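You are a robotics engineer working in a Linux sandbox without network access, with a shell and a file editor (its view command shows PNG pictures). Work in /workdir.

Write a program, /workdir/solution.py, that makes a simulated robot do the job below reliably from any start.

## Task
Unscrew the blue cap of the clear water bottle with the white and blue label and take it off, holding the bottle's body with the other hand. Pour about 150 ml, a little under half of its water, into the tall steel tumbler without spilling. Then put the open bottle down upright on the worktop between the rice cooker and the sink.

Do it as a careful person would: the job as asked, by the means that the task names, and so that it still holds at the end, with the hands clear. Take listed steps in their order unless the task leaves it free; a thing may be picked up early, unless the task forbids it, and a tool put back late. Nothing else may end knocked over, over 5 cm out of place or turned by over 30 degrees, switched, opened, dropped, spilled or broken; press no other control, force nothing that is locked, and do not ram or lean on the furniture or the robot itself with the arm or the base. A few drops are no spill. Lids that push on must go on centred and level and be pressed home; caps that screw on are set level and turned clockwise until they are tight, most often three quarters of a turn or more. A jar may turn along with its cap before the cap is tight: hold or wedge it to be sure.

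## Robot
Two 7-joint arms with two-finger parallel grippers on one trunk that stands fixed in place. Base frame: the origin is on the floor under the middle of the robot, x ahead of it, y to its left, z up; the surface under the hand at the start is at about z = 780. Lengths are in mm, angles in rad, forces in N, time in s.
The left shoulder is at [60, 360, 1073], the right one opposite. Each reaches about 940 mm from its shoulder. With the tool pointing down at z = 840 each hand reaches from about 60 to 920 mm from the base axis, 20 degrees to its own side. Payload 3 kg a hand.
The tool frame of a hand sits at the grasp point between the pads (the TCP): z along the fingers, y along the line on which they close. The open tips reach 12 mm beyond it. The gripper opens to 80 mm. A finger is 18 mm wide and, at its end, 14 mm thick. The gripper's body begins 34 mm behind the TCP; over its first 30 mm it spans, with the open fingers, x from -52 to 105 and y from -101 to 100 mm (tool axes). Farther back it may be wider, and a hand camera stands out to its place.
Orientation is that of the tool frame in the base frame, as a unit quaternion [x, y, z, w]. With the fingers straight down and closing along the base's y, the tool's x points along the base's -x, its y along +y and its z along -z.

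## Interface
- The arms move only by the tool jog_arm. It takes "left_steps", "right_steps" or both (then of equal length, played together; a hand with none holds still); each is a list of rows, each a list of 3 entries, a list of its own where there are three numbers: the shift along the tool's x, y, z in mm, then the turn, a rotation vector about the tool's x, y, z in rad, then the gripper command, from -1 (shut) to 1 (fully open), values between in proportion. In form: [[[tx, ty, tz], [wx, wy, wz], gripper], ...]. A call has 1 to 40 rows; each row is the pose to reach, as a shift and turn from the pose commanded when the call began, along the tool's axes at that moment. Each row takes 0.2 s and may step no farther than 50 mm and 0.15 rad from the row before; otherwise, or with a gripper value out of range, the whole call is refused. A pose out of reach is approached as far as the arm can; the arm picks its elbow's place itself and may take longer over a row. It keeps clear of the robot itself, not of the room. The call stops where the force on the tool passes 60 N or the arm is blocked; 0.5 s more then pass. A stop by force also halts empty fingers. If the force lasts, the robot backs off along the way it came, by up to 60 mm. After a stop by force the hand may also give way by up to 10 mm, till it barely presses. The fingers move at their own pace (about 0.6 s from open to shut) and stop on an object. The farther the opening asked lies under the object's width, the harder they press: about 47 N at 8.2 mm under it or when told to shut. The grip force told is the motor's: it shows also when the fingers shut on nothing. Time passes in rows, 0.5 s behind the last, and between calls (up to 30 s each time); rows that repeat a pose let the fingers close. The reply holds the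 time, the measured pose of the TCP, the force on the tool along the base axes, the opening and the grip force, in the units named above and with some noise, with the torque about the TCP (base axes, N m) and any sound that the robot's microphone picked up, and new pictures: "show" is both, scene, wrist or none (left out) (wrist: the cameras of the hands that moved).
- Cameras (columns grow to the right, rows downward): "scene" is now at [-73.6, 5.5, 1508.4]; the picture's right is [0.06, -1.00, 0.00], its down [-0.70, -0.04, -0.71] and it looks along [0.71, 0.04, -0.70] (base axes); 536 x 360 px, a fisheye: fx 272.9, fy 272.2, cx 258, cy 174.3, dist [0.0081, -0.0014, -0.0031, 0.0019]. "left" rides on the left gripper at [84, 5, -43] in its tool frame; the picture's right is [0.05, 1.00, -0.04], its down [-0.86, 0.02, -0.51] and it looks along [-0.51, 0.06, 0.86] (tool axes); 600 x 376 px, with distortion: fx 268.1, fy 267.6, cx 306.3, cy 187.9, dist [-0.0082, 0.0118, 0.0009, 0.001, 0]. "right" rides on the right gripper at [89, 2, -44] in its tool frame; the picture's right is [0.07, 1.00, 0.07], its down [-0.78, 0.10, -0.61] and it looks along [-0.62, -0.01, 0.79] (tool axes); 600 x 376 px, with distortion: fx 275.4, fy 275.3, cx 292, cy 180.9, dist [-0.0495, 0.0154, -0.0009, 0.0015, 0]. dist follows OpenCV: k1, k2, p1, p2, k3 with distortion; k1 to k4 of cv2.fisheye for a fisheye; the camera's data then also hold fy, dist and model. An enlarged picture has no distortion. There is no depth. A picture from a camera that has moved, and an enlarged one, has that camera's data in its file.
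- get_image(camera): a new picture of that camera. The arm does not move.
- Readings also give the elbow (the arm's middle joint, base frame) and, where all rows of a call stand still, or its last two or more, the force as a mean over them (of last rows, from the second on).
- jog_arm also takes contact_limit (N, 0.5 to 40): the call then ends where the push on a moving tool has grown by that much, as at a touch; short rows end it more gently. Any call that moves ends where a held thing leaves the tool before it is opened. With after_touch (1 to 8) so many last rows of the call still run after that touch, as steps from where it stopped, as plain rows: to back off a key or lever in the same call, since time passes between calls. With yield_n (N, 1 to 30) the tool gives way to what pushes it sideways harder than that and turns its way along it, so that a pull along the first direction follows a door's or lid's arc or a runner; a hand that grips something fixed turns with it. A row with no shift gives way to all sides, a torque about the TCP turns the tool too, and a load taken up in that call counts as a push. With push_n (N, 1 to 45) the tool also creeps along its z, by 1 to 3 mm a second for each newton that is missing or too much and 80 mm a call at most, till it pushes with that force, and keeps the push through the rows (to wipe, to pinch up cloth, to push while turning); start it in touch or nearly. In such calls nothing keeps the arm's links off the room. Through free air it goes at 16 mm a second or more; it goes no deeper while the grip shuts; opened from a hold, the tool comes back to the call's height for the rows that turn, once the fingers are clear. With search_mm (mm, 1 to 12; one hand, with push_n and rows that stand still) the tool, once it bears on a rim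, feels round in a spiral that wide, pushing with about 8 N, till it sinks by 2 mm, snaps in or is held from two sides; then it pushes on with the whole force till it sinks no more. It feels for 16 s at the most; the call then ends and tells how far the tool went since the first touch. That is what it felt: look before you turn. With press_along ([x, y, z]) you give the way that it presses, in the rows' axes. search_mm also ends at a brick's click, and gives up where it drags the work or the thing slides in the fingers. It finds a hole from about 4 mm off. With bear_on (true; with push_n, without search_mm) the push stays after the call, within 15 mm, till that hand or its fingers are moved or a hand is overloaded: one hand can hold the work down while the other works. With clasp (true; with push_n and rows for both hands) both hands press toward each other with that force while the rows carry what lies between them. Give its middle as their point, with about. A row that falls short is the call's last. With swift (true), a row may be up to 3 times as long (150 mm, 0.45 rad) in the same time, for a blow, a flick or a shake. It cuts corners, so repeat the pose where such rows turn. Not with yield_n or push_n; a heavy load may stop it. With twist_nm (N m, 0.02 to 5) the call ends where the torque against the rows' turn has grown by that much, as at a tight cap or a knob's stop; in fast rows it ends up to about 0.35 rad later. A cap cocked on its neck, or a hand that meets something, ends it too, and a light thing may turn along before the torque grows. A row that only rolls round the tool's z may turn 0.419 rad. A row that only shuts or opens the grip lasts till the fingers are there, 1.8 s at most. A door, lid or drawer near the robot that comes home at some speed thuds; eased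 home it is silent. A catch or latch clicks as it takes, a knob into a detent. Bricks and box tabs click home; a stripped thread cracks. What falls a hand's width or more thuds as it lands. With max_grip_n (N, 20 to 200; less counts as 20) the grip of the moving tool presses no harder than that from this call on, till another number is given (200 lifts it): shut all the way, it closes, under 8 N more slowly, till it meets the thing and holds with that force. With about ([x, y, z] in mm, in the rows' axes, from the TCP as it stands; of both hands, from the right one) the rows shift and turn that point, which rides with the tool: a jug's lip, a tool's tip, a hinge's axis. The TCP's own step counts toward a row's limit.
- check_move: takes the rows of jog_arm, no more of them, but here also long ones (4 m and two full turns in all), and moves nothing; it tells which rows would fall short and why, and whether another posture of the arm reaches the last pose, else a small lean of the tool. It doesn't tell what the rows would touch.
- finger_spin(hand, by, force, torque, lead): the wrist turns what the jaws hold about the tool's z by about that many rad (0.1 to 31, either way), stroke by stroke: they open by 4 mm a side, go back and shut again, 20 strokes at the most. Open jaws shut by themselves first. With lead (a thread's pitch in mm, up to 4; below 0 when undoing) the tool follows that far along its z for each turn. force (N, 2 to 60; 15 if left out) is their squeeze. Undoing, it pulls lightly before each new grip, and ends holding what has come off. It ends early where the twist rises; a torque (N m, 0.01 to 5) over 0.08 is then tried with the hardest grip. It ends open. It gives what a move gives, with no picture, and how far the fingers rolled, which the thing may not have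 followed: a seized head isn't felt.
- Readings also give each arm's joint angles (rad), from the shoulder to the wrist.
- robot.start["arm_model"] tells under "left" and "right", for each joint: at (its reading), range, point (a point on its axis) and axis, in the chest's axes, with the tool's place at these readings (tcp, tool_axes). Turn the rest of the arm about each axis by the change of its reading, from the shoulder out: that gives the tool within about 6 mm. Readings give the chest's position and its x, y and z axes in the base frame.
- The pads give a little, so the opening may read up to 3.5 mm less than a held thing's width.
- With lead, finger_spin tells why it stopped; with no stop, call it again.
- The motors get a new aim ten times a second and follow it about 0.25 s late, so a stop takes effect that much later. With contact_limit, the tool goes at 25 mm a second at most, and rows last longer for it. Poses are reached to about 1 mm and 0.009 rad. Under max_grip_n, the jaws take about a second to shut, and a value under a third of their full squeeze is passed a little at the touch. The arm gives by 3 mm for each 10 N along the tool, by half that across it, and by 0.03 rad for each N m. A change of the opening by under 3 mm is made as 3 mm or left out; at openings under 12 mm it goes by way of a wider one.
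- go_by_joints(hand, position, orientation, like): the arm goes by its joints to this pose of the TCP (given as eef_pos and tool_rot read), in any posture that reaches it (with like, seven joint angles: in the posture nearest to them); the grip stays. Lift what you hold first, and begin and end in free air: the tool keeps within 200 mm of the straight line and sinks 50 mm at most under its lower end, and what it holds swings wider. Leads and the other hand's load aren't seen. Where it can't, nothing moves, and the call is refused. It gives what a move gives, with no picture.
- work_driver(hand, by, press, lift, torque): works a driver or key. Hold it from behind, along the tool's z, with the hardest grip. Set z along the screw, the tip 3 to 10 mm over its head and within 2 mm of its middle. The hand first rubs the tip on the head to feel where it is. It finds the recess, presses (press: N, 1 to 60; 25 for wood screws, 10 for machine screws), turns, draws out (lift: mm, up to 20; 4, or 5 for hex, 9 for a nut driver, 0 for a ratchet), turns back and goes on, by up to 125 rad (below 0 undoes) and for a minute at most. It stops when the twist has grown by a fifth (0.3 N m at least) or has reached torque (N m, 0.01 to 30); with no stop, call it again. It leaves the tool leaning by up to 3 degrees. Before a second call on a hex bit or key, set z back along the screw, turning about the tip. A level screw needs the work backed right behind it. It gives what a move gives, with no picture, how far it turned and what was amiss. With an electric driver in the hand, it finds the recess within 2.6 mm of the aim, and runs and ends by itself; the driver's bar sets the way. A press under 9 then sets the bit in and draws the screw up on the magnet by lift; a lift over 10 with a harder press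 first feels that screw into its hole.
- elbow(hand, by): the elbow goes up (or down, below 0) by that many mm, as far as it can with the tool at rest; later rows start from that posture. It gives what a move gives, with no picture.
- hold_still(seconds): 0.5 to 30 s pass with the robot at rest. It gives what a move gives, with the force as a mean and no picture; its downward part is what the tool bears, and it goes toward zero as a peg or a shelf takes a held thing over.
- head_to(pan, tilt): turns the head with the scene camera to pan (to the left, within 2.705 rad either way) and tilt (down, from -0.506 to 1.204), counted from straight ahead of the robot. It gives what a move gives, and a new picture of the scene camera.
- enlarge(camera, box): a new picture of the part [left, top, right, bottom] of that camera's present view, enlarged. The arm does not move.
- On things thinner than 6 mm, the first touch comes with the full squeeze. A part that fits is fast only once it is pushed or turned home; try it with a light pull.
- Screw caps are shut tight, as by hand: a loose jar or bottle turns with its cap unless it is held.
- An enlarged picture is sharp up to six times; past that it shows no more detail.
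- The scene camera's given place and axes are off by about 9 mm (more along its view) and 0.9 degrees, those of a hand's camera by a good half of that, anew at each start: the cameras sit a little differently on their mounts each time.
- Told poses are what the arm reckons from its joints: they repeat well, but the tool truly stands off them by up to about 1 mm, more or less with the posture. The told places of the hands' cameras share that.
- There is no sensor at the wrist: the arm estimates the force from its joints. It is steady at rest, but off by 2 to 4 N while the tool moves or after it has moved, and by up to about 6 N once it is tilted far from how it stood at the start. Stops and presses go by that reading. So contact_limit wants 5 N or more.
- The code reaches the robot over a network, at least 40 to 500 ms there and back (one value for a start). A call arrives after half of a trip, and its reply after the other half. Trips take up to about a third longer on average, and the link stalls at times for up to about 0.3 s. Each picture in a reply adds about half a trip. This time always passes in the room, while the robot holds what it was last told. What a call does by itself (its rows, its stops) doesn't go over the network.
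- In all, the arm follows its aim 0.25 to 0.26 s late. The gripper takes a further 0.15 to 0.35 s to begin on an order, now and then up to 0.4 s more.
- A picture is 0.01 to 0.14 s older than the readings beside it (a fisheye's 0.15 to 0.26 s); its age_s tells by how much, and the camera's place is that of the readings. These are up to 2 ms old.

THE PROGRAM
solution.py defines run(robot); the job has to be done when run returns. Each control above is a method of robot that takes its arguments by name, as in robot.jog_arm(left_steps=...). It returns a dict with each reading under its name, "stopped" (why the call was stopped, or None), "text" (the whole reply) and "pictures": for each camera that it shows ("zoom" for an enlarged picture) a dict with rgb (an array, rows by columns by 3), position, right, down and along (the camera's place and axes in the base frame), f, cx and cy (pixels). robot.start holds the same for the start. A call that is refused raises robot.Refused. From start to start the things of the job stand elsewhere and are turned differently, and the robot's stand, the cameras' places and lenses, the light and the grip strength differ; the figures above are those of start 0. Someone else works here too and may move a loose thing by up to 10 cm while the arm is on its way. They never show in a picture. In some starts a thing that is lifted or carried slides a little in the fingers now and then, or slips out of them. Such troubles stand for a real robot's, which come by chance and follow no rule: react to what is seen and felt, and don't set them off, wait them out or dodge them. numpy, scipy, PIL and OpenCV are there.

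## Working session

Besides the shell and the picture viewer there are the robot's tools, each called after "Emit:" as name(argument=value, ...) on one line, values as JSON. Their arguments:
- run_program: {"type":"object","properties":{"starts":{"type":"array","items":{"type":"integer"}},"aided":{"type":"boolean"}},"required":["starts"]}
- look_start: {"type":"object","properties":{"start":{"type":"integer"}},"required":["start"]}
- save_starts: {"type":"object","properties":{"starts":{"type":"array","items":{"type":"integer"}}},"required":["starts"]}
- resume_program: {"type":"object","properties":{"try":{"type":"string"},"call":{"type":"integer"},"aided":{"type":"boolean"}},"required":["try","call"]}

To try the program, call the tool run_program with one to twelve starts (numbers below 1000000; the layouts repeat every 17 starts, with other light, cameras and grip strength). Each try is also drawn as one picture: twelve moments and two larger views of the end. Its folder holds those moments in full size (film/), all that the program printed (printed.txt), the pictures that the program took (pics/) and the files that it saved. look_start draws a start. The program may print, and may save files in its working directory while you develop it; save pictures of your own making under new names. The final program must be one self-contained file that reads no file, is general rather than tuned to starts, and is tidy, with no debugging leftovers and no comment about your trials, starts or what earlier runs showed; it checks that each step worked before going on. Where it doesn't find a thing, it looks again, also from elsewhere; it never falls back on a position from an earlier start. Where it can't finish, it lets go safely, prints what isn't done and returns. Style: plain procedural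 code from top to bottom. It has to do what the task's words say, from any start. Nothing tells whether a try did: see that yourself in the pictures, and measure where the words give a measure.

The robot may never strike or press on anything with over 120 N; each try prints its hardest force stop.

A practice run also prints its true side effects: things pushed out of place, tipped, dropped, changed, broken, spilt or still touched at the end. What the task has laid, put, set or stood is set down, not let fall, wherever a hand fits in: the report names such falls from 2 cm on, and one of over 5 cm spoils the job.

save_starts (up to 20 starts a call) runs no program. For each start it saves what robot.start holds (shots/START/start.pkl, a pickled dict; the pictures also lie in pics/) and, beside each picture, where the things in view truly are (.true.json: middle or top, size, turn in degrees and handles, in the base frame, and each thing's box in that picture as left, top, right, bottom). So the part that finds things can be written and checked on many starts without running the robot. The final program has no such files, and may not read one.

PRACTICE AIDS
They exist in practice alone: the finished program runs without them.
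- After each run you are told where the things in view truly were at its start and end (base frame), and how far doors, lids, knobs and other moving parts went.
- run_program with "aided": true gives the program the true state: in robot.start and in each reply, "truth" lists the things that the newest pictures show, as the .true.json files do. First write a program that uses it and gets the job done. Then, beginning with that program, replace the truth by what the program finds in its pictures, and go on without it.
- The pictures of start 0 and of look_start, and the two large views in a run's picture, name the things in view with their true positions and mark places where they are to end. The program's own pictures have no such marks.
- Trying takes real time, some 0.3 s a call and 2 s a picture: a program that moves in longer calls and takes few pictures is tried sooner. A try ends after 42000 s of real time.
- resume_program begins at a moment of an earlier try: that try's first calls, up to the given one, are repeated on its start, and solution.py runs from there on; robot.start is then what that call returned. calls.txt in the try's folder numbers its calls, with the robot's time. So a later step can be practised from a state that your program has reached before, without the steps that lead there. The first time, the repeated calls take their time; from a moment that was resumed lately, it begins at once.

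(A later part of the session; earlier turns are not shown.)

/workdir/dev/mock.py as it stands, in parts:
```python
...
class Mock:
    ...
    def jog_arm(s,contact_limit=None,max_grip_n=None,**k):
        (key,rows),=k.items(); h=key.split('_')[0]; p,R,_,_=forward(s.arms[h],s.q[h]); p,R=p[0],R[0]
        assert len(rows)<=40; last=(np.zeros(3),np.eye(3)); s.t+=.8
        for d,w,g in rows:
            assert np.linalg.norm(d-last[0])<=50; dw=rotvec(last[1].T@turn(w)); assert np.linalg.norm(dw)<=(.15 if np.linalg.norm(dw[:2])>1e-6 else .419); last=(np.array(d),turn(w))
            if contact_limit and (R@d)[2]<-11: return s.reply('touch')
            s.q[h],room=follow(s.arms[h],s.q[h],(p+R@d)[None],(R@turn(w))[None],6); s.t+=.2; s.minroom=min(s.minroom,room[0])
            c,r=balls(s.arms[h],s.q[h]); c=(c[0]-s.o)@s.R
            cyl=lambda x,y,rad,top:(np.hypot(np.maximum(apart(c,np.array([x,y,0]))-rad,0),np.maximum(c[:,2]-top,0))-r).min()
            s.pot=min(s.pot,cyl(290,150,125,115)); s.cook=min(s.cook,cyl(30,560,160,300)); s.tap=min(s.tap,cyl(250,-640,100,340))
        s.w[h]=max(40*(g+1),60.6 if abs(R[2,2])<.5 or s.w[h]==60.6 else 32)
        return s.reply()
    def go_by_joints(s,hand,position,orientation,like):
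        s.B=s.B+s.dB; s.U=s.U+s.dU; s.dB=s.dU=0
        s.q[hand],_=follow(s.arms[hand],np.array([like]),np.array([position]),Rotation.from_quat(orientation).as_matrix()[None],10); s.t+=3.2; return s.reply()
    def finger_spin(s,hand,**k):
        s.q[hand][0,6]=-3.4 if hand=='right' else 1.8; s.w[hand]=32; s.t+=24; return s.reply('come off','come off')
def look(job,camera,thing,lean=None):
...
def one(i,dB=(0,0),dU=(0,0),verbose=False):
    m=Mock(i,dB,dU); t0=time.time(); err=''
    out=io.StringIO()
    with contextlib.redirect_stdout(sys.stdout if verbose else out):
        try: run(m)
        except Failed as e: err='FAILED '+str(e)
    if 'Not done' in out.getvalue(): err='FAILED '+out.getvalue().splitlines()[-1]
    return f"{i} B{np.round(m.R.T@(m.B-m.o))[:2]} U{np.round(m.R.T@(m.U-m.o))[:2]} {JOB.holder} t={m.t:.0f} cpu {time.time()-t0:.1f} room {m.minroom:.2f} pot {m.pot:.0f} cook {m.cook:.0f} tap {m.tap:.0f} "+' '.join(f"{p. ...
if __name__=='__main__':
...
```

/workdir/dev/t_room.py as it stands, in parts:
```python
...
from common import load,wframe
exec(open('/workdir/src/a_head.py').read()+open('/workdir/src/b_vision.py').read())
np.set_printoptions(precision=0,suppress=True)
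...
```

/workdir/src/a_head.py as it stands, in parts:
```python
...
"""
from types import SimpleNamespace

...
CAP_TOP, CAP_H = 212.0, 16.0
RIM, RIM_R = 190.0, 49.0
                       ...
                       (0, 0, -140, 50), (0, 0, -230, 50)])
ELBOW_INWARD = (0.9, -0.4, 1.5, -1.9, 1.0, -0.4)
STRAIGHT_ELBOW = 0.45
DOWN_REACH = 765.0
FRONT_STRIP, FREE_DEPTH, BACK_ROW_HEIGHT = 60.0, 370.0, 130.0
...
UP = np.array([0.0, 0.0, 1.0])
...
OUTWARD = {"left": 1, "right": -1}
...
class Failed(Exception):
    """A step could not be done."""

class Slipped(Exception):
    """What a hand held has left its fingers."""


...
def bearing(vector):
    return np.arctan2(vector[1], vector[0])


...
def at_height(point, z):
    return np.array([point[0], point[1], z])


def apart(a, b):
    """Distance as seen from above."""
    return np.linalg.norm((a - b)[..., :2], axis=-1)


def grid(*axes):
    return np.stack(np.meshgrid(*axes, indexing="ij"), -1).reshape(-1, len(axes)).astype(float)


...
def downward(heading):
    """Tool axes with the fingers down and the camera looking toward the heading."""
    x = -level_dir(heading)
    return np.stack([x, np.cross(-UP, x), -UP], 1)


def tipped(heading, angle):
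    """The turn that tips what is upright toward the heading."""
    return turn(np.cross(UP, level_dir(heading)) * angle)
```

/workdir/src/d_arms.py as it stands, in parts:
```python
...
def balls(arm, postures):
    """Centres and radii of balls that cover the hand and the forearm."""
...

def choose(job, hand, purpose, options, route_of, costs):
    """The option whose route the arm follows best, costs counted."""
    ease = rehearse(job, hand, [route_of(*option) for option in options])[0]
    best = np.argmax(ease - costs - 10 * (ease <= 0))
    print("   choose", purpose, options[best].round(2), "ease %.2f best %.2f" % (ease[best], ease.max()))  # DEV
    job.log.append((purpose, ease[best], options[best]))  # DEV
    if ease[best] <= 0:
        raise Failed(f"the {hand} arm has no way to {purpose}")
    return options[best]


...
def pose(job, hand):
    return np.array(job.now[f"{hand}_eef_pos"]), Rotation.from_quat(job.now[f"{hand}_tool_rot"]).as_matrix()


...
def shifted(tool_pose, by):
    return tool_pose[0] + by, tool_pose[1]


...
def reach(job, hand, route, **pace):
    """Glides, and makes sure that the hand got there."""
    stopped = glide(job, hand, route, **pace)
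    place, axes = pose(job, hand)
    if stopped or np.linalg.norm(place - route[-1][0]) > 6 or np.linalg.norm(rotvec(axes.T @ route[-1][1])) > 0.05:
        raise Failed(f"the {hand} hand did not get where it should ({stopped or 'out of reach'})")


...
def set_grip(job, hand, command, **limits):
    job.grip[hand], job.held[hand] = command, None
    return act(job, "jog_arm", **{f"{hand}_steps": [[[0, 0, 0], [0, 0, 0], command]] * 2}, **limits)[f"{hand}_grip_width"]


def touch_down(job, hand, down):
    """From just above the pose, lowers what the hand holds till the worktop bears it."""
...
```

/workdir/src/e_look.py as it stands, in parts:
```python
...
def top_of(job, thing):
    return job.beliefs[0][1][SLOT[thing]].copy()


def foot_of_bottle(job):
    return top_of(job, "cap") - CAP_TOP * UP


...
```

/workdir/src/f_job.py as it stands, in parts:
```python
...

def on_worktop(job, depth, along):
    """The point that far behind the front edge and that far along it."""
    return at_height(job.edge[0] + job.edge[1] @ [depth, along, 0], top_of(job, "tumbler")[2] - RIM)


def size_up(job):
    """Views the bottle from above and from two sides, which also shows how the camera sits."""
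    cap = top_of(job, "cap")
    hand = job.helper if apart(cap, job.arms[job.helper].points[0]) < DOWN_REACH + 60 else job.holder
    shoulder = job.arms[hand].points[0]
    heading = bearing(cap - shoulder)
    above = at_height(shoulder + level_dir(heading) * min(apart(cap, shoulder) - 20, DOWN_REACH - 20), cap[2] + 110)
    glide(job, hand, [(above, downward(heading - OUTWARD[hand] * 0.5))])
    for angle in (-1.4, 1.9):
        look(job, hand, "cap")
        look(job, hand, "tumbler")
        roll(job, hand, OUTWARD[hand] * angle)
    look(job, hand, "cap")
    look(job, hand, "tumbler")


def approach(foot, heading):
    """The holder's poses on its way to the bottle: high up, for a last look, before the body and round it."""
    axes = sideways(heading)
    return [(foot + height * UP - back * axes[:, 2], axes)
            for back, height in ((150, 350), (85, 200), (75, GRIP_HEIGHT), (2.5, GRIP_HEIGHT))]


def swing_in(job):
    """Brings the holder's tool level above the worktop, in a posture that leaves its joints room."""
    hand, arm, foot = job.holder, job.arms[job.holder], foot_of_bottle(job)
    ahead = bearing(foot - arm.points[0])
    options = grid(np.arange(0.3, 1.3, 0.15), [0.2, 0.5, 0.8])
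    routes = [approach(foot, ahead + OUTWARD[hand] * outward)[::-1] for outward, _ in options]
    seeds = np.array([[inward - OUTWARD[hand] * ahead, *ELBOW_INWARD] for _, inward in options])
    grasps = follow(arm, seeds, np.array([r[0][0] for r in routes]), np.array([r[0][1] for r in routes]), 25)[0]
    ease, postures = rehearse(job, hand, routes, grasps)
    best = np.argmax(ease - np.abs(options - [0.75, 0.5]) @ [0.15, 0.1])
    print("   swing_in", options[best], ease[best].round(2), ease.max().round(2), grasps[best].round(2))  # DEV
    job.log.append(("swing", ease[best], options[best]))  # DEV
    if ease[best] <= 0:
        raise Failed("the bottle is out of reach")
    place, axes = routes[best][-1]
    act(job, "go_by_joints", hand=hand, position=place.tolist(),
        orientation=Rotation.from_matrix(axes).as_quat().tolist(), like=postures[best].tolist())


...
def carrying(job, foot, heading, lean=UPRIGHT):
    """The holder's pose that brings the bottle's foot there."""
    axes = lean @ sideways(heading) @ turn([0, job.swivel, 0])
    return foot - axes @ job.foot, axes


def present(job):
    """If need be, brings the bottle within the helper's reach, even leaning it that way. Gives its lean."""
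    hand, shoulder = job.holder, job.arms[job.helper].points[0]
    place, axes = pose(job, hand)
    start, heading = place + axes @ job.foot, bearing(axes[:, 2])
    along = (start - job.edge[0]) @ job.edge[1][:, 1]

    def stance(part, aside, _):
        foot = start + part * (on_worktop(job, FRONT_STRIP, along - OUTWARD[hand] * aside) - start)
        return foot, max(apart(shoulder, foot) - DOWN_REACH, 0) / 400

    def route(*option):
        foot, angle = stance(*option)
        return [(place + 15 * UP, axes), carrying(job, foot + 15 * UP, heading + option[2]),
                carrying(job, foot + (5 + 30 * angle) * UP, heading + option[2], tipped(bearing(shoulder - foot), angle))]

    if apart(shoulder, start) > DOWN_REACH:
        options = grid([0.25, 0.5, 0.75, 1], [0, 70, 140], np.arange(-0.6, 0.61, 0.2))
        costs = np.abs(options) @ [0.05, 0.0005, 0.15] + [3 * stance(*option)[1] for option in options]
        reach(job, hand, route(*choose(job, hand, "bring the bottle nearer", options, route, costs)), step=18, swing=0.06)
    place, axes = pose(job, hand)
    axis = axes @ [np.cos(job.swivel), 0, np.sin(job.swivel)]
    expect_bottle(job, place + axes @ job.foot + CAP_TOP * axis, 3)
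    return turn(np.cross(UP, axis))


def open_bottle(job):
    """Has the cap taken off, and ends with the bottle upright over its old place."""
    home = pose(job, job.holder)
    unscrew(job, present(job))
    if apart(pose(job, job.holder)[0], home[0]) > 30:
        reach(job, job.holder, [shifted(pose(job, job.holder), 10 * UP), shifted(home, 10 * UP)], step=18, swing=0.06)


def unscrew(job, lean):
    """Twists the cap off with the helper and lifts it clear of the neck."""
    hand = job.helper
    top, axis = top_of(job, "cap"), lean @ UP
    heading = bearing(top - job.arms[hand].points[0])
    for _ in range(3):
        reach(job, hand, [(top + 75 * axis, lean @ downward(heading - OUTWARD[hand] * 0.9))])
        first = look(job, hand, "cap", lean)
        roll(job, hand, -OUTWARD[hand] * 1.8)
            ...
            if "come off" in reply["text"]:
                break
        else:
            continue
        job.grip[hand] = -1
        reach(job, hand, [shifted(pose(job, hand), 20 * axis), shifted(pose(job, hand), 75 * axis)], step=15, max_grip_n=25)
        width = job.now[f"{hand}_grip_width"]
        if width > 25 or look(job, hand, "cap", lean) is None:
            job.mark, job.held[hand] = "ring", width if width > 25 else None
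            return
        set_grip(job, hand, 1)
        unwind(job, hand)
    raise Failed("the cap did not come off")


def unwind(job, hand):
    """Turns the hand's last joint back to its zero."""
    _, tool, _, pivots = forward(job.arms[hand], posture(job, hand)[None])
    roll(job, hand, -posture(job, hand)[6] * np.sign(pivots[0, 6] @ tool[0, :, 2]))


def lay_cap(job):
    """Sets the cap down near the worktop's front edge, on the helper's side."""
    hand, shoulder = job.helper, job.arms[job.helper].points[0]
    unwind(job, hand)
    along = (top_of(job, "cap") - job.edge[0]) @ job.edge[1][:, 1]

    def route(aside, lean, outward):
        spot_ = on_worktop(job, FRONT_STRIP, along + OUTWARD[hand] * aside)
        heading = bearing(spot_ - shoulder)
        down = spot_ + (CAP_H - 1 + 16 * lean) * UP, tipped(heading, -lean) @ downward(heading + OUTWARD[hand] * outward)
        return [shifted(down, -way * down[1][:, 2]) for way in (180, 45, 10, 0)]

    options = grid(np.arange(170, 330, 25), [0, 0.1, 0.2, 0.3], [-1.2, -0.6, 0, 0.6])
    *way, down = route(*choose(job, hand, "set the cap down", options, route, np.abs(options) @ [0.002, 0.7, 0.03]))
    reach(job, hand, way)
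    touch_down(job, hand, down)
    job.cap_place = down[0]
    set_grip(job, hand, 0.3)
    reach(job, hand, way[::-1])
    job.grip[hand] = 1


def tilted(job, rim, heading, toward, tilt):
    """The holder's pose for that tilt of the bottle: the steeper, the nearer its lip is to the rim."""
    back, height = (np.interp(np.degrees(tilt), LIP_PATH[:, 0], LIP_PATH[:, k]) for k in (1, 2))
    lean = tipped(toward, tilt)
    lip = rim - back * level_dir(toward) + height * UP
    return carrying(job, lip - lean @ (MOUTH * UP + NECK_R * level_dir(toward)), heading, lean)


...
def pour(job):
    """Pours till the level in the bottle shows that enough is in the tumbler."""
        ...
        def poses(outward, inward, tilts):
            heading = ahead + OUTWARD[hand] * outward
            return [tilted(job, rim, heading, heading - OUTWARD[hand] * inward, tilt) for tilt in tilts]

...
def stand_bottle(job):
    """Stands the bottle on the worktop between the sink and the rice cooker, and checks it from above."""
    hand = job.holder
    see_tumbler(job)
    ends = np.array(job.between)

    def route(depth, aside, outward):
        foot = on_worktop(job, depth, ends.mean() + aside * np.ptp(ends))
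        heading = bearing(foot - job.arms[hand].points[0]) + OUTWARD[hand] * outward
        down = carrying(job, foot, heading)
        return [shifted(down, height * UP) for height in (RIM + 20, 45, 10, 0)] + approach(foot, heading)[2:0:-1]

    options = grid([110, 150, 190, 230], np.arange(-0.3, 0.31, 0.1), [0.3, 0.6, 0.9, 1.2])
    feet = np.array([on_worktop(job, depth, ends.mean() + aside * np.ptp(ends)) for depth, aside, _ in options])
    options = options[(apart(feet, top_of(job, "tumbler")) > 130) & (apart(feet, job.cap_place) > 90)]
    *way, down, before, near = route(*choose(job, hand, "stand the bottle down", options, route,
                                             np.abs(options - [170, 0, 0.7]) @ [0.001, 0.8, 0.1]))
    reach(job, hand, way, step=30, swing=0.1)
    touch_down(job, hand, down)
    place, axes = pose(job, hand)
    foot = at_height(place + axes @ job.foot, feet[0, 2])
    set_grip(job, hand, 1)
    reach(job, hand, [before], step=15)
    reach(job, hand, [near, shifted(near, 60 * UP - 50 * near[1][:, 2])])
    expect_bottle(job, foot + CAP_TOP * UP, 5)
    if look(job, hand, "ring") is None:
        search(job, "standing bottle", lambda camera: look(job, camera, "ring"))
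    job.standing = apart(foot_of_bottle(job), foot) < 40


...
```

```bash
cd /workdir; python3 - <<'E'
s=open('src/f_job.py').read()
old=s[s.index("def on_worktop"):s.index("def size_up")]
s=s.replace(old,'''def on_worktop(job, depth, part):
    """The point that far behind the front edge, that part of the way from the sink to the rice cooker."""
    sink, cooker = job.between
    return at_height(job.edge[0] + job.edge[1] @ [depth, sink + part * (cooker - sink), 0], top_of(job, "tumbler")[2] - RIM)


''')
s=s.replace("""    along = (start - job.edge[0]) @ job.edge[1][:, 1]

    def stance(part, aside, _):
        foot = start + part * (on_worktop(job, FRONT_STRIP, along - OUTWARD[hand] * aside) - start)
""","""    depth = (start - job.edge[0]) @ job.edge[1][:, 0]

    def stance(part, aside, _):
        foot = start + part * job.edge[1] @ [FRONT_STRIP - depth, -OUTWARD[hand] * aside, 0]
""")
old=s[s.index("def lay_cap"):s.index("def tilted")]
s=s.replace(old,'''def lay_cap(job):
    """Sets the cap down near the worktop's front edge, on the helper's side of the bottle."""
    hand, shoulder = job.helper, job.arms[job.helper].points[0]

    def route(part, lean, outward):
        point = on_worktop(job, FRONT_STRIP, part) + (CAP_H - 1 + 16 * lean) * UP
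        heading = bearing(point - shoulder)
        axes = tipped(heading, -lean) @ downward(heading + OUTWARD[hand] * outward)
        return [(point - way * axes[:, 2], axes) for way in (180, 45, 10, 0)]

    options = grid(np.arange(-0.25, 0.75, 0.04), [0, 0.1, 0.2, 0.3], [-1.2, -0.6, 0])
    points = np.array([on_worktop(job, FRONT_STRIP, part) for part in options[:, 0]])
    aside = OUTWARD[hand] * (points - pose(job, job.holder)[0]) @ job.edge[1][:, 1]
    costs = 0.002 * aside + np.abs(options) @ [0, 0.7, 0.03]
    *way, down = route(*choose(job, hand, "set the cap down", options[aside > 170], route, costs[aside > 170], least=0.15))
    reach(job, hand, way)
    touch_down(job, hand, down)
    job.cap_place = down[0]
    set_grip(job, hand, 0.3)
    reach(job, hand, way[::-1])
    job.grip[hand] = 1


''')
old=s[s.index("    ends = np.array(job.between)"):s.index("    reach(job, hand, way, step=30, swing=0.1)")]
s=s.replace(old,'''
    def route(depth, part, outward):
        foot = on_worktop(job, depth, part)
        heading = bearing(foot - job.arms[hand].points[0]) + OUTWARD[hand] * outward
        down = carrying(job, foot, heading)
        return [shifted(down, height * UP) for height in (RIM + 20, 45, 10, 0)] + approach(foot, heading)[2:0:-1]

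    options = grid([110, 150, 190, 230], np.arange(0.2, 0.81, 0.1), [0.3, 0.6, 0.9, 1.2])
    feet = np.array([on_worktop(job, depth, part) for depth, part, _ in options])
    options = options[(apart(feet, top_of(job, "tumbler")) > 130) & (apart(feet, job.cap_place) > 90)]
    *way, down, before, near = route(*choose(job, hand, "stand the bottle down", options, route,
                                             np.abs(options - [170, 0.5, 0.7]) @ [0.001, 0.8, 0.1]))
''')
s=s.replace('''            job.mark, job.held[hand] = "ring", width if width > 25 else None
            return
''','''            job.mark, job.held[hand] = "ring", width if width > 25 else None
            unwind(job, hand)
            return
''')
s=s.replace('''    lay_cap(job)
    pour(job)
''','''    with suppress(NoWay):
        lay_cap(job)
    pour(job)
    if job.held[job.helper]:
        lay_cap(job)
''')
open('src/f_job.py','w').write(s)
s=open('src/d_arms.py').read()
s=s.replace("def choose(job, hand, purpose, options, route_of, costs):","def choose(job, hand, purpose, options, route_of, costs, least=0.0):").replace("10 * (ease <= 0)","10 * (ease <= least)").replace("""    if ease[best] <= 0:
        raise Failed(""","""    if ease[best] <= least:
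        raise NoWay(""")
open('src/d_arms.py','w').write(s)
s=open('src/a_head.py').read()
s=s.replace('''class Slipped''','''class NoWay(Failed):
    """No rehearsed route was good enough, so nothing moved."""


class Slipped''').replace("from types import","from contextlib import suppress\nfrom types import")
open('src/a_head.py','w').write(s)
E
python3 dev/mock.py ;  python3 dev/mock.py 1 170 > /tmp/m.txt; grep FAILED /tmp/m.txt; grep -E ":0\.[01]" /tmp/m.txt | grep -v FAILED; grep "^1 " /tmp/m.txt
```

```text
0 B[  -3. -277.] U[ 123. -178.] right t=116 cpu 0.5 room 0.27 pot 250 cook 184 tap 229 watch:0.50 swing:0.50[0.75, 0.5] grip:0.50 bring:0.50 set:0.50[0.59, 0.0, 0.0] watch:0.50 pour:0.42[0.75, 1.25] stand:0.50[150.0, 0.5, 0.6] 
1 B[ -46. -310.] U[ 255. -116.] left t=73 cpu 0.2 room 0.25 pot 421 cook 524 tap 252 watch:0.50 swing:0.50[1.05, 0.5] grip:0.50 bring:0.50 set:-0.46[-0.25, 0.1, 0.0] watch:-0.09 FAILED the right arm has no way to watch
2 B[ -23. -284.] U[ 91. -65.] right t=115 cpu 0.5 room 0.27 pot 237 cook 307 tap 199 watch:0.50 swing:0.50[0.75, 0.5] grip:0.50 bring:0.50 set:0.40[0.39, 0.0, -1.2] watch:0.50 pour:0.42[0.75, 1.25] stand:0.46[150.0, 0.5, 0.6] 
3 B[ -41. -321.] U[  92. -167.] left t=110 cpu 0.4 room 0.25 pot 261 cook 335 tap 156 watch:0.50 swing:0.50[0.75, 0.5] grip:0.50 set:0.50[-0.21, 0.0, -1.2] watch:0.50 pour:0.42[0.75, 1.25] stand:0.50[150.0, 0.5, 0.6] 
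4 B[ -47. -315.] U[ 142. -224.] left t=110 cpu 0.4 room 0.25 pot 259 cook 349 tap 116 watch:0.50 swing:0.50[0.75, 0.5] grip:0.50 set:0.50[-0.25, 0.0, -0.6] watch:0.50 pour:0.42[0.75, 1.25] stand:0.50[150.0, 0.5, 0.6] 
5 B[ -29. -270.] U[ 183. -113.] left t=110 cpu 0.4 room 0.25 pot 198 cook 325 tap 94 watch:0.50 swing:0.50[0.75, 0.5] grip:0.50 set:0.50[-0.21, 0.0, 0.0] watch:0.50 pour:0.42[0.75, 1.25] stand:0.50[150.0, 0.5, 0.6] 
6 B[ -48. -291.] U[ 225. -130.] left t=110 cpu 0.4 room 0.25 pot 177 cook 328 tap 143 watch:0.50 swing:0.50[0.75, 0.5] grip:0.50 set:0.50[-0.21, 0.0, -0.6] watch:0.50 pour:0.42[0.75, 1.25] stand:0.50[150.0, 0.5, 0.6] 
7 B[ -10. -290.] U[209. -91.] left t=110 cpu 0.4 room 0.25 pot 167 cook 302 tap 109 watch:0.50 swing:0.50[0.75, 0.5] grip:0.50 set:0.49[-0.21, 0.0, -0.6] watch:0.50 pour:0.42[0.75, 1.25] stand:0.50[150.0, 0.5, 0.6] 
8 B[ -28. -301.] U[  98. -126.] left t=109 cpu 0.4 room 0.25 pot 250 cook 329 tap 134 watch:0.50 swing:0.50[0.75, 0.5] grip:0.50 set:0.50[-0.21, 0.0, -1.2] watch:0.50 pour:0.42[0.75, 1.25] stand:0.50[150.0, 0.5, 0.6] 
9 B[ -25. -298.] U[ 227. -216.] left t=110 cpu 0.5 room 0.25 pot 232 cook 352 tap 105 watch:0.50 swing:0.50[0.75, 0.5] grip:0.50 set:0.50[-0.25, 0.0, 0.0] watch:0.50 pour:0.42[0.75, 1.25] stand:0.50[150.0, 0.5, 0.6] 
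10 B[ -55. -282.] U[ 60. -87.] left t=110 cpu 0.4 room 0.25 pot 255 cook 314 tap 123 watch:0.50 swing:0.50[0.75, 0.5] grip:0.50 set:0.50[-0.21, 0.0, -0.6] watch:0.50 pour:0.42[0.75, 1.25] stand:0.50[150.0, 0.5, 0.6] 
11 B[ -69. -277.] U[263. -63.] left t=111 cpu 0.4 room 0.25 pot 115 cook 279 tap 119 watch:0.50 swing:0.50[0.75, 0.5] grip:0.50 set:0.50[-0.21, 0.0, -0.6] watch:0.50 pour:0.42[0.75, 1.25] stand:0.50[190.0, 0.5, 0.6] 
12 B[ -30. -302.] U[131. -45.] left t=111 cpu 0.4 room 0.24 pot 187 cook 277 tap 140 watch:0.50 swing:0.50[0.75, 0.5] grip:0.50 set:0.50[-0.21, 0.0, -0.6] watch:0.50 pour:0.42[0.75, 1.25] stand:0.50[190.0, 0.5, 0.6] 
13 B[ -48. -308.] U[ 157. -162.] left t=109 cpu 0.4 room 0.25 pot 237 cook 343 tap 108 watch:0.50 swing:0.50[0.75, 0.5] grip:0.50 set:0.50[-0.25, 0.0, -0.6] watch:0.50 pour:0.42[0.75, 1.25] stand:0.50[150.0, 0.5, 0.6] 
14 B[ -86. -284.] U[ 129. -166.] left t=109 cpu 0.4 room 0.25 pot 226 cook 325 tap 115 watch:0.50 swing:0.50[0.75, 0.5] grip:0.50 set:0.50[-0.17, 0.0, -1.2] watch:0.50 pour:0.42[0.75, 1.25] stand:0.50[190.0, 0.5, 0.6] 
15 B[  14. -287.] U[132. -62.] left t=111 cpu 0.4 room 0.25 pot 196 cook 294 tap 107 watch:0.50 swing:0.50[0.75, 0.5] grip:0.50 set:0.48[-0.21, 0.0, 0.0] watch:0.50 pour:0.42[0.75, 1.25] stand:0.50[150.0, 0.5, 0.6] 
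16 B[ -37. -300.] U[235. -69.] left t=110 cpu 0.4 room 0.25 pot 131 cook 270 tap 111 watch:0.50 swing:0.50[0.75, 0.5] grip:0.50 set:0.50[-0.21, 0.0, -0.6] watch:0.50 pour:0.42[0.75, 1.25] stand:0.50[150.0, 0.5, 0.6] 
1 B[ -46. -310.] U[ 163. -100.] left t=73 cpu 0.2 room 0.25 pot 421 cook 524 tap 252 watch:0.50 swing:0.50[1.05, 0.5] grip:0.50 bring:0.50 set:-0.46[-0.25, 0.1, 0.0] watch:-0.13 FAILED the right arm has no way to watch
1 B[  33. -259.] U[ 255. -116.] left t=74 cpu 0.2 room 0.25 pot 351 cook 524 tap 229 watch:0.50 swing:0.50[1.05, 0.5] grip:0.48 bring:0.50 set:-1.14[-0.25, 0.1, 0.0] watch:-0.50 FAILED the right arm has no way to watch
1 B[ -60. -249.] U[ 255. -116.] left t=73 cpu 0.2 room 0.25 pot 421 cook 524 tap 256 watch:0.50 swing:0.50[1.05, 0.5] grip:0.48 bring:0.50 set:-0.78[-0.25, 0.1, 0.0] watch:-0.61 FAILED the right arm has no way to watch
1 B[ -46. -310.] U[164. -77.] left t=73 cpu 0.2 room 0.25 pot 421 cook 524 tap 252 watch:0.50 swing:0.50[1.05, 0.5] grip:0.50 bring:0.50 set:-0.46[-0.25, 0.1, 0.0] watch:-0.14 FAILED the right arm has no way to watch
1 B[ -46. -310.] U[340. -67.] left t=73 cpu 0.2 room 0.25 pot 421 cook 524 tap 252 watch:0.50 swing:0.50[1.05, 0.5] grip:0.50 bring:0.50 set:-0.46[-0.25, 0.1, 0.0] watch:-0.10 FAILED the right arm has no way to watch
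1 B[ -46. -310.] U[259. -40.] left t=73 cpu 0.2 room 0.25 pot 421 cook 524 tap 252 watch:0.50 swing:0.50[1.05, 0.5] grip:0.50 bring:0.50 set:-0.46[-0.25, 0.1, 0.0] watch:-0.14 FAILED the right arm has no way to watch
1 B[ -46. -310.] U[219. -27.] left t=73 cpu 0.2 room 0.25 pot 421 cook 524 tap 252 watch:0.50 swing:0.50[1.05, 0.5] grip:0.50 bring:0.50 set:-0.46[-0.25, 0.1, 0.0] watch:-0.16 FAILED the right arm has no way to watch
1 B[ -46. -310.] U[208. -37.] left t=73 cpu 0.2 room 0.25 pot 421 cook 524 tap 252 watch:0.50 swing:0.50[1.05, 0.5] grip:0.50 bring:0.50 set:-0.46[-0.25, 0.1, 0.0] watch:-0.15 FAILED the right arm has no way to watch
1 B[   1. -242.] U[ 255. -116.] left t=74 cpu 0.2 room 0.25 pot 375 cook 524 tap 249 watch:0.50 swing:0.50[1.05, 0.5] grip:0.50 bring:0.50 set:-1.41[-0.17, 0.1, 0.0] watch:-0.69 FAILED the right arm has no way to watch
9 B[  59. -343.] U[ 227. -216.] left t=113 cpu 0.5 room 0.25 pot 232 cook 352 tap 95 watch:0.50 swing:0.50[0.75, 0.5] grip:0.50 bring:0.50 set:0.18[-0.25, 0.0, -1.2] watch:0.50 pour:0.42[0.75, 1.25] stand:0.50[150.0, 0.5, 0.6] 
1 B[ -46. -310.] U[ 163. -100.] left t=73 cpu 0.2 room 0.25 pot 421 cook 524 tap 252 watch:0.50 swing:0.50[1.05, 0.5] grip:0.50 bring:0.50 set:-0.46[-0.25, 0.1, 0.0] watch:-0.13 FAILED the right arm has no way to watch
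1 B[  33. -259.] U[ 255. -116.] left t=74 cpu 0.2 room 0.25 pot 351 cook 524 tap 229 watch:0.50 swing:0.50[1.05, 0.5] grip:0.48 bring:0.50 set:-1.14[-0.25, 0.1, 0.0] watch:-0.50 FAILED the right arm has no way to watch
1 B[ -60. -249.] U[ 255. -116.] left t=73 cpu 0.2 room 0.25 pot 421 cook 524 tap 256 watch:0.50 swing:0.50[1.05, 0.5] grip:0.48 bring:0.50 set:-0.78[-0.25, 0.1, 0.0] watch:-0.61 FAILED the right arm has no way to watch
1 B[ -46. -310.] U[164. -77.] left t=73 cpu 0.2 room 0.25 pot 421 cook 524 tap 252 watch:0.50 swing:0.50[1.05, 0.5] grip:0.50 bring:0.50 set:-0.46[-0.25, 0.1, 0.0] watch:-0.14 FAILED the right arm has no way to watch
1 B[ -46. -310.] U[340. -67.] left t=73 cpu 0.2 room 0.25 pot 421 cook 524 tap 252 watch:0.50 swing:0.50[1.05, 0.5] grip:0.50 bring:0.50 set:-0.46[-0.25, 0.1, 0.0] watch:-0.10 FAILED the right arm has no way to watch
1 B[ -46. -310.] U[259. -40.] left t=73 cpu 0.2 room 0.25 pot 421 cook 524 tap 252 watch:0.50 swing:0.50[1.05, 0.5] grip:0.50 bring:0.50 set:-0.46[-0.25, 0.1, 0.0] watch:-0.14 FAILED the right arm has no way to watch
1 B[-118. -336.] U[ 255. -116.] left t=117 cpu 0.5 room 0.25 pot 157 cook 413 tap 224 watch:0.50 swing:0.50[1.05, 0.5] grip:0.50 bring:0.50 set:-0.77[-0.25, 0.1, 0.0] watch:0.43 pour:0.41[1.05, 1.25] set:0.45[-0.09, 0.3, -1.2] stand:0.50[190.0, 0.5, 1.2] 
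1 B[ -46. -310.] U[219. -27.] left t=73 cpu 0.2 room 0.25 pot 421 cook 524 tap 252 watch:0.50 swing:0.50[1.05, 0.5] grip:0.50 bring:0.50 set:-0.46[-0.25, 0.1, 0.0] watch:-0.16 FAILED the right arm has no way to watch
1 B[ -46. -310.] U[208. -37.] left t=73 cpu 0.2 room 0.25 pot 421 cook 524 tap 252 watch:0.50 swing:0.50[1.05, 0.5] grip:0.50 bring:0.50 set:-0.46[-0.25, 0.1, 0.0] watch:-0.15 FAILED the right arm has no way to watch
1 B[   1. -242.] U[ 255. -116.] left t=74 cpu 0.2 room 0.25 pot 375 cook 524 tap 249 watch:0.50 swing:0.50[1.05, 0.5] grip:0.50 bring:0.50 set:-1.41[-0.17, 0.1, 0.0] watch:-0.69 FAILED the right arm has no way to watch
```

```bash
cd /workdir; python3 - <<'E'
s=open('src/f_job.py').read()
s=s.replace('''    """Brings the holder's tool level above the worktop, in a posture that leaves its joints room."""
    hand, arm, foot = job.holder, job.arms[job.holder], foot_of_bottle(job)
    ahead = bearing(foot - arm.points[0])
''','''    """Brings the holder's tool level above the worktop, in a posture that leaves its joints room.

    The elbow points inward, unless the arm is so folded that it would stand in the helper's way.
    """
    hand, arm, foot = job.holder, job.arms[job.holder], foot_of_bottle(job)
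    ahead = bearing(foot - arm.points[0])
    elbow = 1 if apart(foot, arm.points[0]) > FOLDED else -1
    job.side = elbow * OUTWARD[hand]
''')
s=s.replace("approach(foot, ahead + OUTWARD[hand] * outward)[::-1]","approach(foot, ahead + job.side * outward)[::-1]")
s=s.replace("seeds = np.array([[inward - OUTWARD[hand] * ahead, *ELBOW_INWARD] for _, inward in options])","seeds = np.array([[elbow * inward - OUTWARD[hand] * ahead, 0.9, -0.4 * elbow, 1.5, -1.9 * elbow, 1, -0.4 * elbow]\n                      for _, inward in options])")
s=s.replace("""            heading = ahead + OUTWARD[hand] * outward
            return [tilted(job, rim, heading, heading - OUTWARD[hand] * inward, tilt)""","""            heading = ahead + job.side * outward
            return [tilted(job, rim, heading, heading - job.side * inward, tilt)""")
s=s.replace("heading = bearing(foot - job.arms[hand].points[0]) + OUTWARD[hand] * outward","heading = bearing(foot - job.arms[hand].points[0]) + job.side * outward")
open('src/f_job.py','w').write(s)
s=open('src/a_head.py').read()
s=s.replace("ELBOW_INWARD = (0.9, -0.4, 1.5, -1.9, 1.0, -0.4)\n","FOLDED = 590.0\n")
open('src/a_head.py','w').write(s)
s=open('dev/mock.py').read()
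s=s.replace("            c,r=balls(s.arms[h],s.q[h]); c=","            s.arm2()\n            c,r=balls(s.arms[h],s.q[h]); c=")
s=s.replace("    def go_by_joints","""    def arm2(s):
        a,r=balls(s.arms['left'],s.q['left']); b,_=balls(s.arms['right'],s.q['right'])
        d=(np.linalg.norm(a[0][:,None]-b[0],axis=-1)-r-r[:,None]).min()
        s.aa=min(getattr(s,'aa',(999,0)),(round(d),round(s.t)))
    def go_by_joints""")
s=s.replace("        s.q[hand][0,6]=-3.4 if","        for x in np.arange(-3.5,2,.4): s.q[hand][0,6]=x; s.arm2()\n        s.q[hand][0,6]=-3.4 if")
s=s.replace("room {m.minroom:.2f}","aa {m.aa} room {m.minroom:.2f}")
open('dev/mock.py','w').write(s)
E
python3 dev/mock.py | cut -c1-110;  python3 dev/mock.py 1 170 > /tmp/m.txt; grep FAILED /tmp/m.txt; grep -E ":0\.[01]" /tmp/m.txt | grep -v FAILED; grep "^1 " /tmp/m.txt; grep -E "aa \((-|[0-9],|[12][0-9],)" /tmp/m.txt | cut -c1-110;  grep -E "room (-|0\.[01])" /tmp/m.txt | cut -c1-110
```

```text
0 B[  -3. -277.] U[ 123. -178.] right t=116 cpu 0.6 aa (43, 40) room 0.27 pot 250 cook 184 tap 229 watch:0.50 
1 B[ -46. -310.] U[ 255. -116.] left t=119 cpu 0.6 aa (42, 41) room 0.17 pot 84 cook 75 tap 212 watch:0.50 swi
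2 B[ -23. -284.] U[ 91. -65.] right t=115 cpu 0.6 aa (40, 76) room 0.27 pot 237 cook 307 tap 199 watch:0.50 sw
3 B[ -41. -321.] U[  92. -167.] left t=110 cpu 0.5 aa (43, 37) room 0.25 pot 261 cook 335 tap 156 watch:0.50 s
4 B[ -47. -315.] U[ 142. -224.] left t=110 cpu 0.5 aa (43, 37) room 0.25 pot 259 cook 349 tap 116 watch:0.50 s
5 B[ -29. -270.] U[ 183. -113.] left t=110 cpu 0.5 aa (43, 37) room 0.25 pot 198 cook 325 tap 94 watch:0.50 sw
6 B[ -48. -291.] U[ 225. -130.] left t=110 cpu 0.5 aa (43, 37) room 0.25 pot 177 cook 328 tap 143 watch:0.50 s
7 B[ -10. -290.] U[209. -91.] left t=110 cpu 0.5 aa (43, 37) room 0.25 pot 167 cook 302 tap 109 watch:0.50 swi
8 B[ -28. -301.] U[  98. -126.] left t=109 cpu 0.5 aa (43, 37) room 0.25 pot 250 cook 329 tap 134 watch:0.50 s
9 B[ -25. -298.] U[ 227. -216.] left t=110 cpu 0.5 aa (43, 37) room 0.25 pot 232 cook 352 tap 105 watch:0.50 s
10 B[ -55. -282.] U[ 60. -87.] left t=110 cpu 0.5 aa (43, 36) room 0.25 pot 255 cook 314 tap 123 watch:0.50 sw
11 B[ -69. -277.] U[263. -63.] left t=111 cpu 0.5 aa (43, 37) room 0.25 pot 115 cook 279 tap 119 watch:0.50 sw
12 B[ -30. -302.] U[131. -45.] left t=111 cpu 0.5 aa (43, 37) room 0.24 pot 187 cook 277 tap 140 watch:0.50 sw
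13 B[ -48. -308.] U[ 157. -162.] left t=109 cpu 0.5 aa (43, 36) room 0.25 pot 237 cook 343 tap 108 watch:0.50 
14 B[ -86. -284.] U[ 129. -166.] left t=109 cpu 0.5 aa (43, 37) room 0.25 pot 226 cook 325 tap 115 watch:0.50 
15 B[  14. -287.] U[132. -62.] left t=111 cpu 0.5 aa (43, 37) room 0.25 pot 196 cook 294 tap 107 watch:0.50 sw
16 B[ -37. -300.] U[235. -69.] left t=110 cpu 0.5 aa (43, 36) room 0.25 pot 131 cook 270 tap 111 watch:0.50 sw
9 B[  59. -343.] U[ 227. -216.] left t=113 cpu 0.5 aa (29, 71) room 0.25 pot 232 cook 352 tap 95 watch:0.50 swing:0.50[0.75, 0.5] grip:0.50 bring:0.50 set:0.18[-0.25, 0.0, -1.2] watch:0.50 pour:0.42[0.75, 1.25] stand:0.50[150.0, 0.5, 0.6] 
1 B[ -46. -310.] U[340. -67.] left t=120 cpu 0.6 aa (42, 41) room 0.17 pot 84 cook 57 tap 212 watch:0.50 swing:0.50[1.05, 0.5] grip:0.50 bring:0.50 set:0.47[-0.13, 0.3, -1.2] watch:0.50 pour:0.19[1.2, 0.25] stand:0.50[190.0, 0.5, 1.2] 
1 B[-118. -336.] U[ 255. -116.] left t=118 cpu 0.6 aa (44, 40) room 0.17 pot 84 cook 75 tap 203 watch:0.50 swing:0.50[1.05, 0.5] grip:0.50 bring:0.50 set:0.47[-0.17, 0.3, -1.2] watch:0.50 pour:0.19[1.2, 0.25] stand:0.50[190.0, 0.5, 1.2] 
1 B[ -46. -310.] U[ 163. -100.] left t=118 cpu 0.6 aa (42, 41) room 0.17 pot 86 cook 60 tap 212 watch:0.50 swing:0.50[1.05, 0.5] grip:0.50 bring:0.50 set:0.47[-0.13, 0.3, -1.2] watch:0.50 pour:0.20[1.2, 0.25] stand:0.50[190.0, 0.5, 1.2] 
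1 B[  33. -259.] U[ 255. -116.] left t=120 cpu 0.6 aa (44, 42) room 0.17 pot 84 cook 75 tap 224 watch:0.50 swing:0.50[1.05, 0.5] grip:0.49 bring:0.50 set:0.46[-0.09, 0.3, -1.2] watch:0.50 pour:0.20[1.2, 0.25] stand:0.50[190.0, 0.5, 1.2] 
1 B[ -60. -249.] U[ 255. -116.] left t=119 cpu 0.6 aa (44, 41) room 0.17 pot 84 cook 75 tap 224 watch:0.50 swing:0.50[1.05, 0.5] grip:0.50 bring:0.50 set:0.46[-0.09, 0.3, -1.2] watch:0.50 pour:0.20[1.2, 0.25] stand:0.50[190.0, 0.5, 1.2] 
1 B[ -46. -310.] U[164. -77.] left t=118 cpu 0.6 aa (42, 41) room 0.17 pot 86 cook 47 tap 212 watch:0.50 swing:0.50[1.05, 0.5] grip:0.50 bring:0.50 set:0.47[-0.13, 0.3, -1.2] watch:0.50 pour:0.20[1.2, 0.25] stand:0.50[190.0, 0.5, 1.2] 
1 B[ -46. -310.] U[340. -67.] left t=120 cpu 0.6 aa (42, 41) room 0.17 pot 84 cook 57 tap 212 watch:0.50 swing:0.50[1.05, 0.5] grip:0.50 bring:0.50 set:0.47[-0.13, 0.3, -1.2] watch:0.50 pour:0.19[1.2, 0.25] stand:0.50[190.0, 0.5, 1.2] 
1 B[ -46. -310.] U[259. -40.] left t=119 cpu 0.6 aa (42, 41) room 0.19 pot 84 cook 14 tap 212 watch:0.50 swing:0.50[1.05, 0.5] grip:0.50 bring:0.50 set:0.47[-0.13, 0.3, -1.2] watch:0.50 pour:0.21[1.2, 0.25] stand:0.50[190.0, 0.5, 1.2] 
1 B[-118. -336.] U[ 255. -116.] left t=118 cpu 0.6 aa (44, 40) room 0.17 pot 84 cook 75 tap 203 watch:0.50 swing:0.50[1.05, 0.5] grip:0.50 bring:0.50 set:0.47[-0.17, 0.3, -1.2] watch:0.50 pour:0.19[1.2, 0.25] stand:0.50[190.0, 0.5, 1.2] 
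1 B[ -46. -310.] U[219. -27.] left t=119 cpu 0.6 aa (42, 41) room 0.18 pot 84 cook 8 tap 212 watch:0.50 swing:0.50[1.05, 0.5] grip:0.50 bring:0.50 set:0.47[-0.13, 0.3, -1.2] watch:0.50 pour:0.21[1.2, 0.25] stand:0.50[190.0, 0.5, 1.2] 
1 B[ -46. -310.] U[208. -37.] left t=119 cpu 0.6 aa (42, 41) room 0.18 pot 84 cook 15 tap 212 watch:0.50 swing:0.50[1.05, 0.5] grip:0.50 bring:0.50 set:0.47[-0.13, 0.3, -1.2] watch:0.50 pour:0.20[1.2, 0.25] stand:0.50[190.0, 0.5, 1.2] 
1 B[   1. -242.] U[ 255. -116.] left t=119 cpu 0.6 aa (44, 42) room 0.17 pot 84 cook 75 tap 224 watch:0.50 swing:0.50[1.05, 0.5] grip:0.50 bring:0.50 set:0.46[-0.09, 0.3, -1.2] watch:0.50 pour:0.20[1.2, 0.25] stand:0.50[190.0, 0.5, 1.2] 
9 B[  59. -343.] U[ 227. -216.] left t=113 cpu 0.5 aa (29, 71) room 0.25 pot 232 cook 352 tap 95 watch:0.50 sw
1 B[ -46. -310.] U[ 163. -100.] left t=118 cpu 0.6 aa (42, 41) room 0.17 pot 86 cook 60 tap 212 watch:0.50 swi
1 B[  33. -259.] U[ 255. -116.] left t=120 cpu 0.6 aa (44, 42) room 0.17 pot 84 cook 75 tap 224 watch:0.50 swi
1 B[ -60. -249.] U[ 255. -116.] left t=119 cpu 0.6 aa (44, 41) room 0.17 pot 84 cook 75 tap 224 watch:0.50 swi
1 B[ -46. -310.] U[164. -77.] left t=118 cpu 0.6 aa (42, 41) room 0.17 pot 86 cook 47 tap 212 watch:0.50 swing
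1 B[ -46. -310.] U[340. -67.] left t=120 cpu 0.6 aa (42, 41) room 0.17 pot 84 cook 57 tap 212 watch:0.50 swing
1 B[ -46. -310.] U[259. -40.] left t=119 cpu 0.6 aa (42, 41) room 0.19 pot 84 cook 14 tap 212 watch:0.50 swing
1 B[-118. -336.] U[ 255. -116.] left t=118 cpu 0.6 aa (44, 40) room 0.17 pot 84 cook 75 tap 203 watch:0.50 swi
1 B[ -46. -310.] U[219. -27.] left t=119 cpu 0.6 aa (42, 41) room 0.18 pot 84 cook 8 tap 212 watch:0.50 swing:
1 B[ -46. -310.] U[208. -37.] left t=119 cpu 0.6 aa (42, 41) room 0.18 pot 84 cook 15 tap 212 watch:0.50 swing
1 B[   1. -242.] U[ 255. -116.] left t=119 cpu 0.6 aa (44, 42) room 0.17 pot 84 cook 75 tap 224 watch:0.50 swi
```

```bash
cd /workdir; python3 - <<'E'
s=open('src/f_job.py').read()
s=s.replace('''    """Brings the holder's tool level above the worktop, in a posture that leaves its joints room.

    The elbow points inward, unless the arm is so folded that it would stand in the helper's way.
    """
''','''    """Brings the holder's tool level above the worktop, with the elbow inward, which leaves the joints room."""
''')
s=s.replace('''    elbow = 1 if apart(foot, arm.points[0]) > FOLDED else -1
    job.side = elbow * OUTWARD[hand]
''','')
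s=s.replace("job.side *","OUTWARD[hand] *")
s=s.replace("seeds = np.array([[elbow * inward - OUTWARD[hand] * ahead, 0.9, -0.4 * elbow, 1.5, -1.9 * elbow, 1, -0.4 * elbow]\n                      for _, inward in options])","seeds = np.array([[inward - OUTWARD[hand] * ahead, *ELBOW_INWARD] for _, inward in options])")
old=s[s.index("def open_bottle"):s.index("def unscrew")]
s=s.replace(old,'')
s=s.replace("    open_bottle(job)\n","    unscrew(job, present(job))\n")
open('src/f_job.py','w').write(s)
s=open('src/a_head.py').read()
s=s.replace("FOLDED = 590.0\n","ELBOW_INWARD = (0.9, -0.4, 1.5, -1.9, 1.0, -0.4)\n")
open('src/a_head.py','w').write(s)
E
sed -i "s/('sw','se','po','st')/('sw','se','po','st','br')/" dev/mock.py
python3 dev/mock.py | head -3;  python3 dev/mock.py 1 170 > /tmp/m.txt; grep FAILED /tmp/m.txt; grep -E ":0\.[01]" /tmp/m.txt | grep -v FAILED | grep -v "^1 "; grep "^1 " /tmp/m.txt; grep -E "aa \((-|[0-9],|[12][0-9],)" /tmp/m.txt | cut -c1-110;  grep -E "room (-|0\.[01])" /tmp/m.txt | cut -c1-110
```

```text
0 B[  -3. -277.] U[ 123. -178.] right t=113 cpu 0.6 aa (43, 40) room 0.27 pot 226 cook 189 tap 229 watch:0.50 swing:0.50[0.75, 0.5] grip:0.50 bring:0.50[0.75, 0.0, 0.0] set:0.50[0.43, 0.0, -1.2] watch:0.50 pour:0.42[0.75, 1.25] stand:0.50[150.0, 0.5, 0.6] Traceback (most recent call last):
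  File "/workdir/dev/mock.py", line 70, in <module>
    for i in range(17): print(one(i),flush=True)
                              ~~~^^^
  File "/workdir/dev/mock.py", line 64, in one
    try: run(m)
         ~~~^^^
  File "<string>", line 976, in run
  File "<string>", line 882, in lay_cap
  File "<string>", line 463, in choose
    return _wrapfunc(a, 'argmax', axis=axis, out=out, **kwds)
    return bound(*args, **kwds)
ValueError: attempt to get argmax of an empty sequence
Traceback (most recent call last):
  File "/workdir/dev/mock.py", line 79, in <module>
    print(one(i,dB,dU),flush=True)
          ~~~^^^^^^^^^
  File "/workdir/dev/mock.py", line 64, in one
    try: run(m)
         ~~~^^^
  File "<string>", line 976, in run
  File "<string>", line 882, in lay_cap
  File "<string>", line 463, in choose
ValueError: attempt to get argmax of an empty sequence
```

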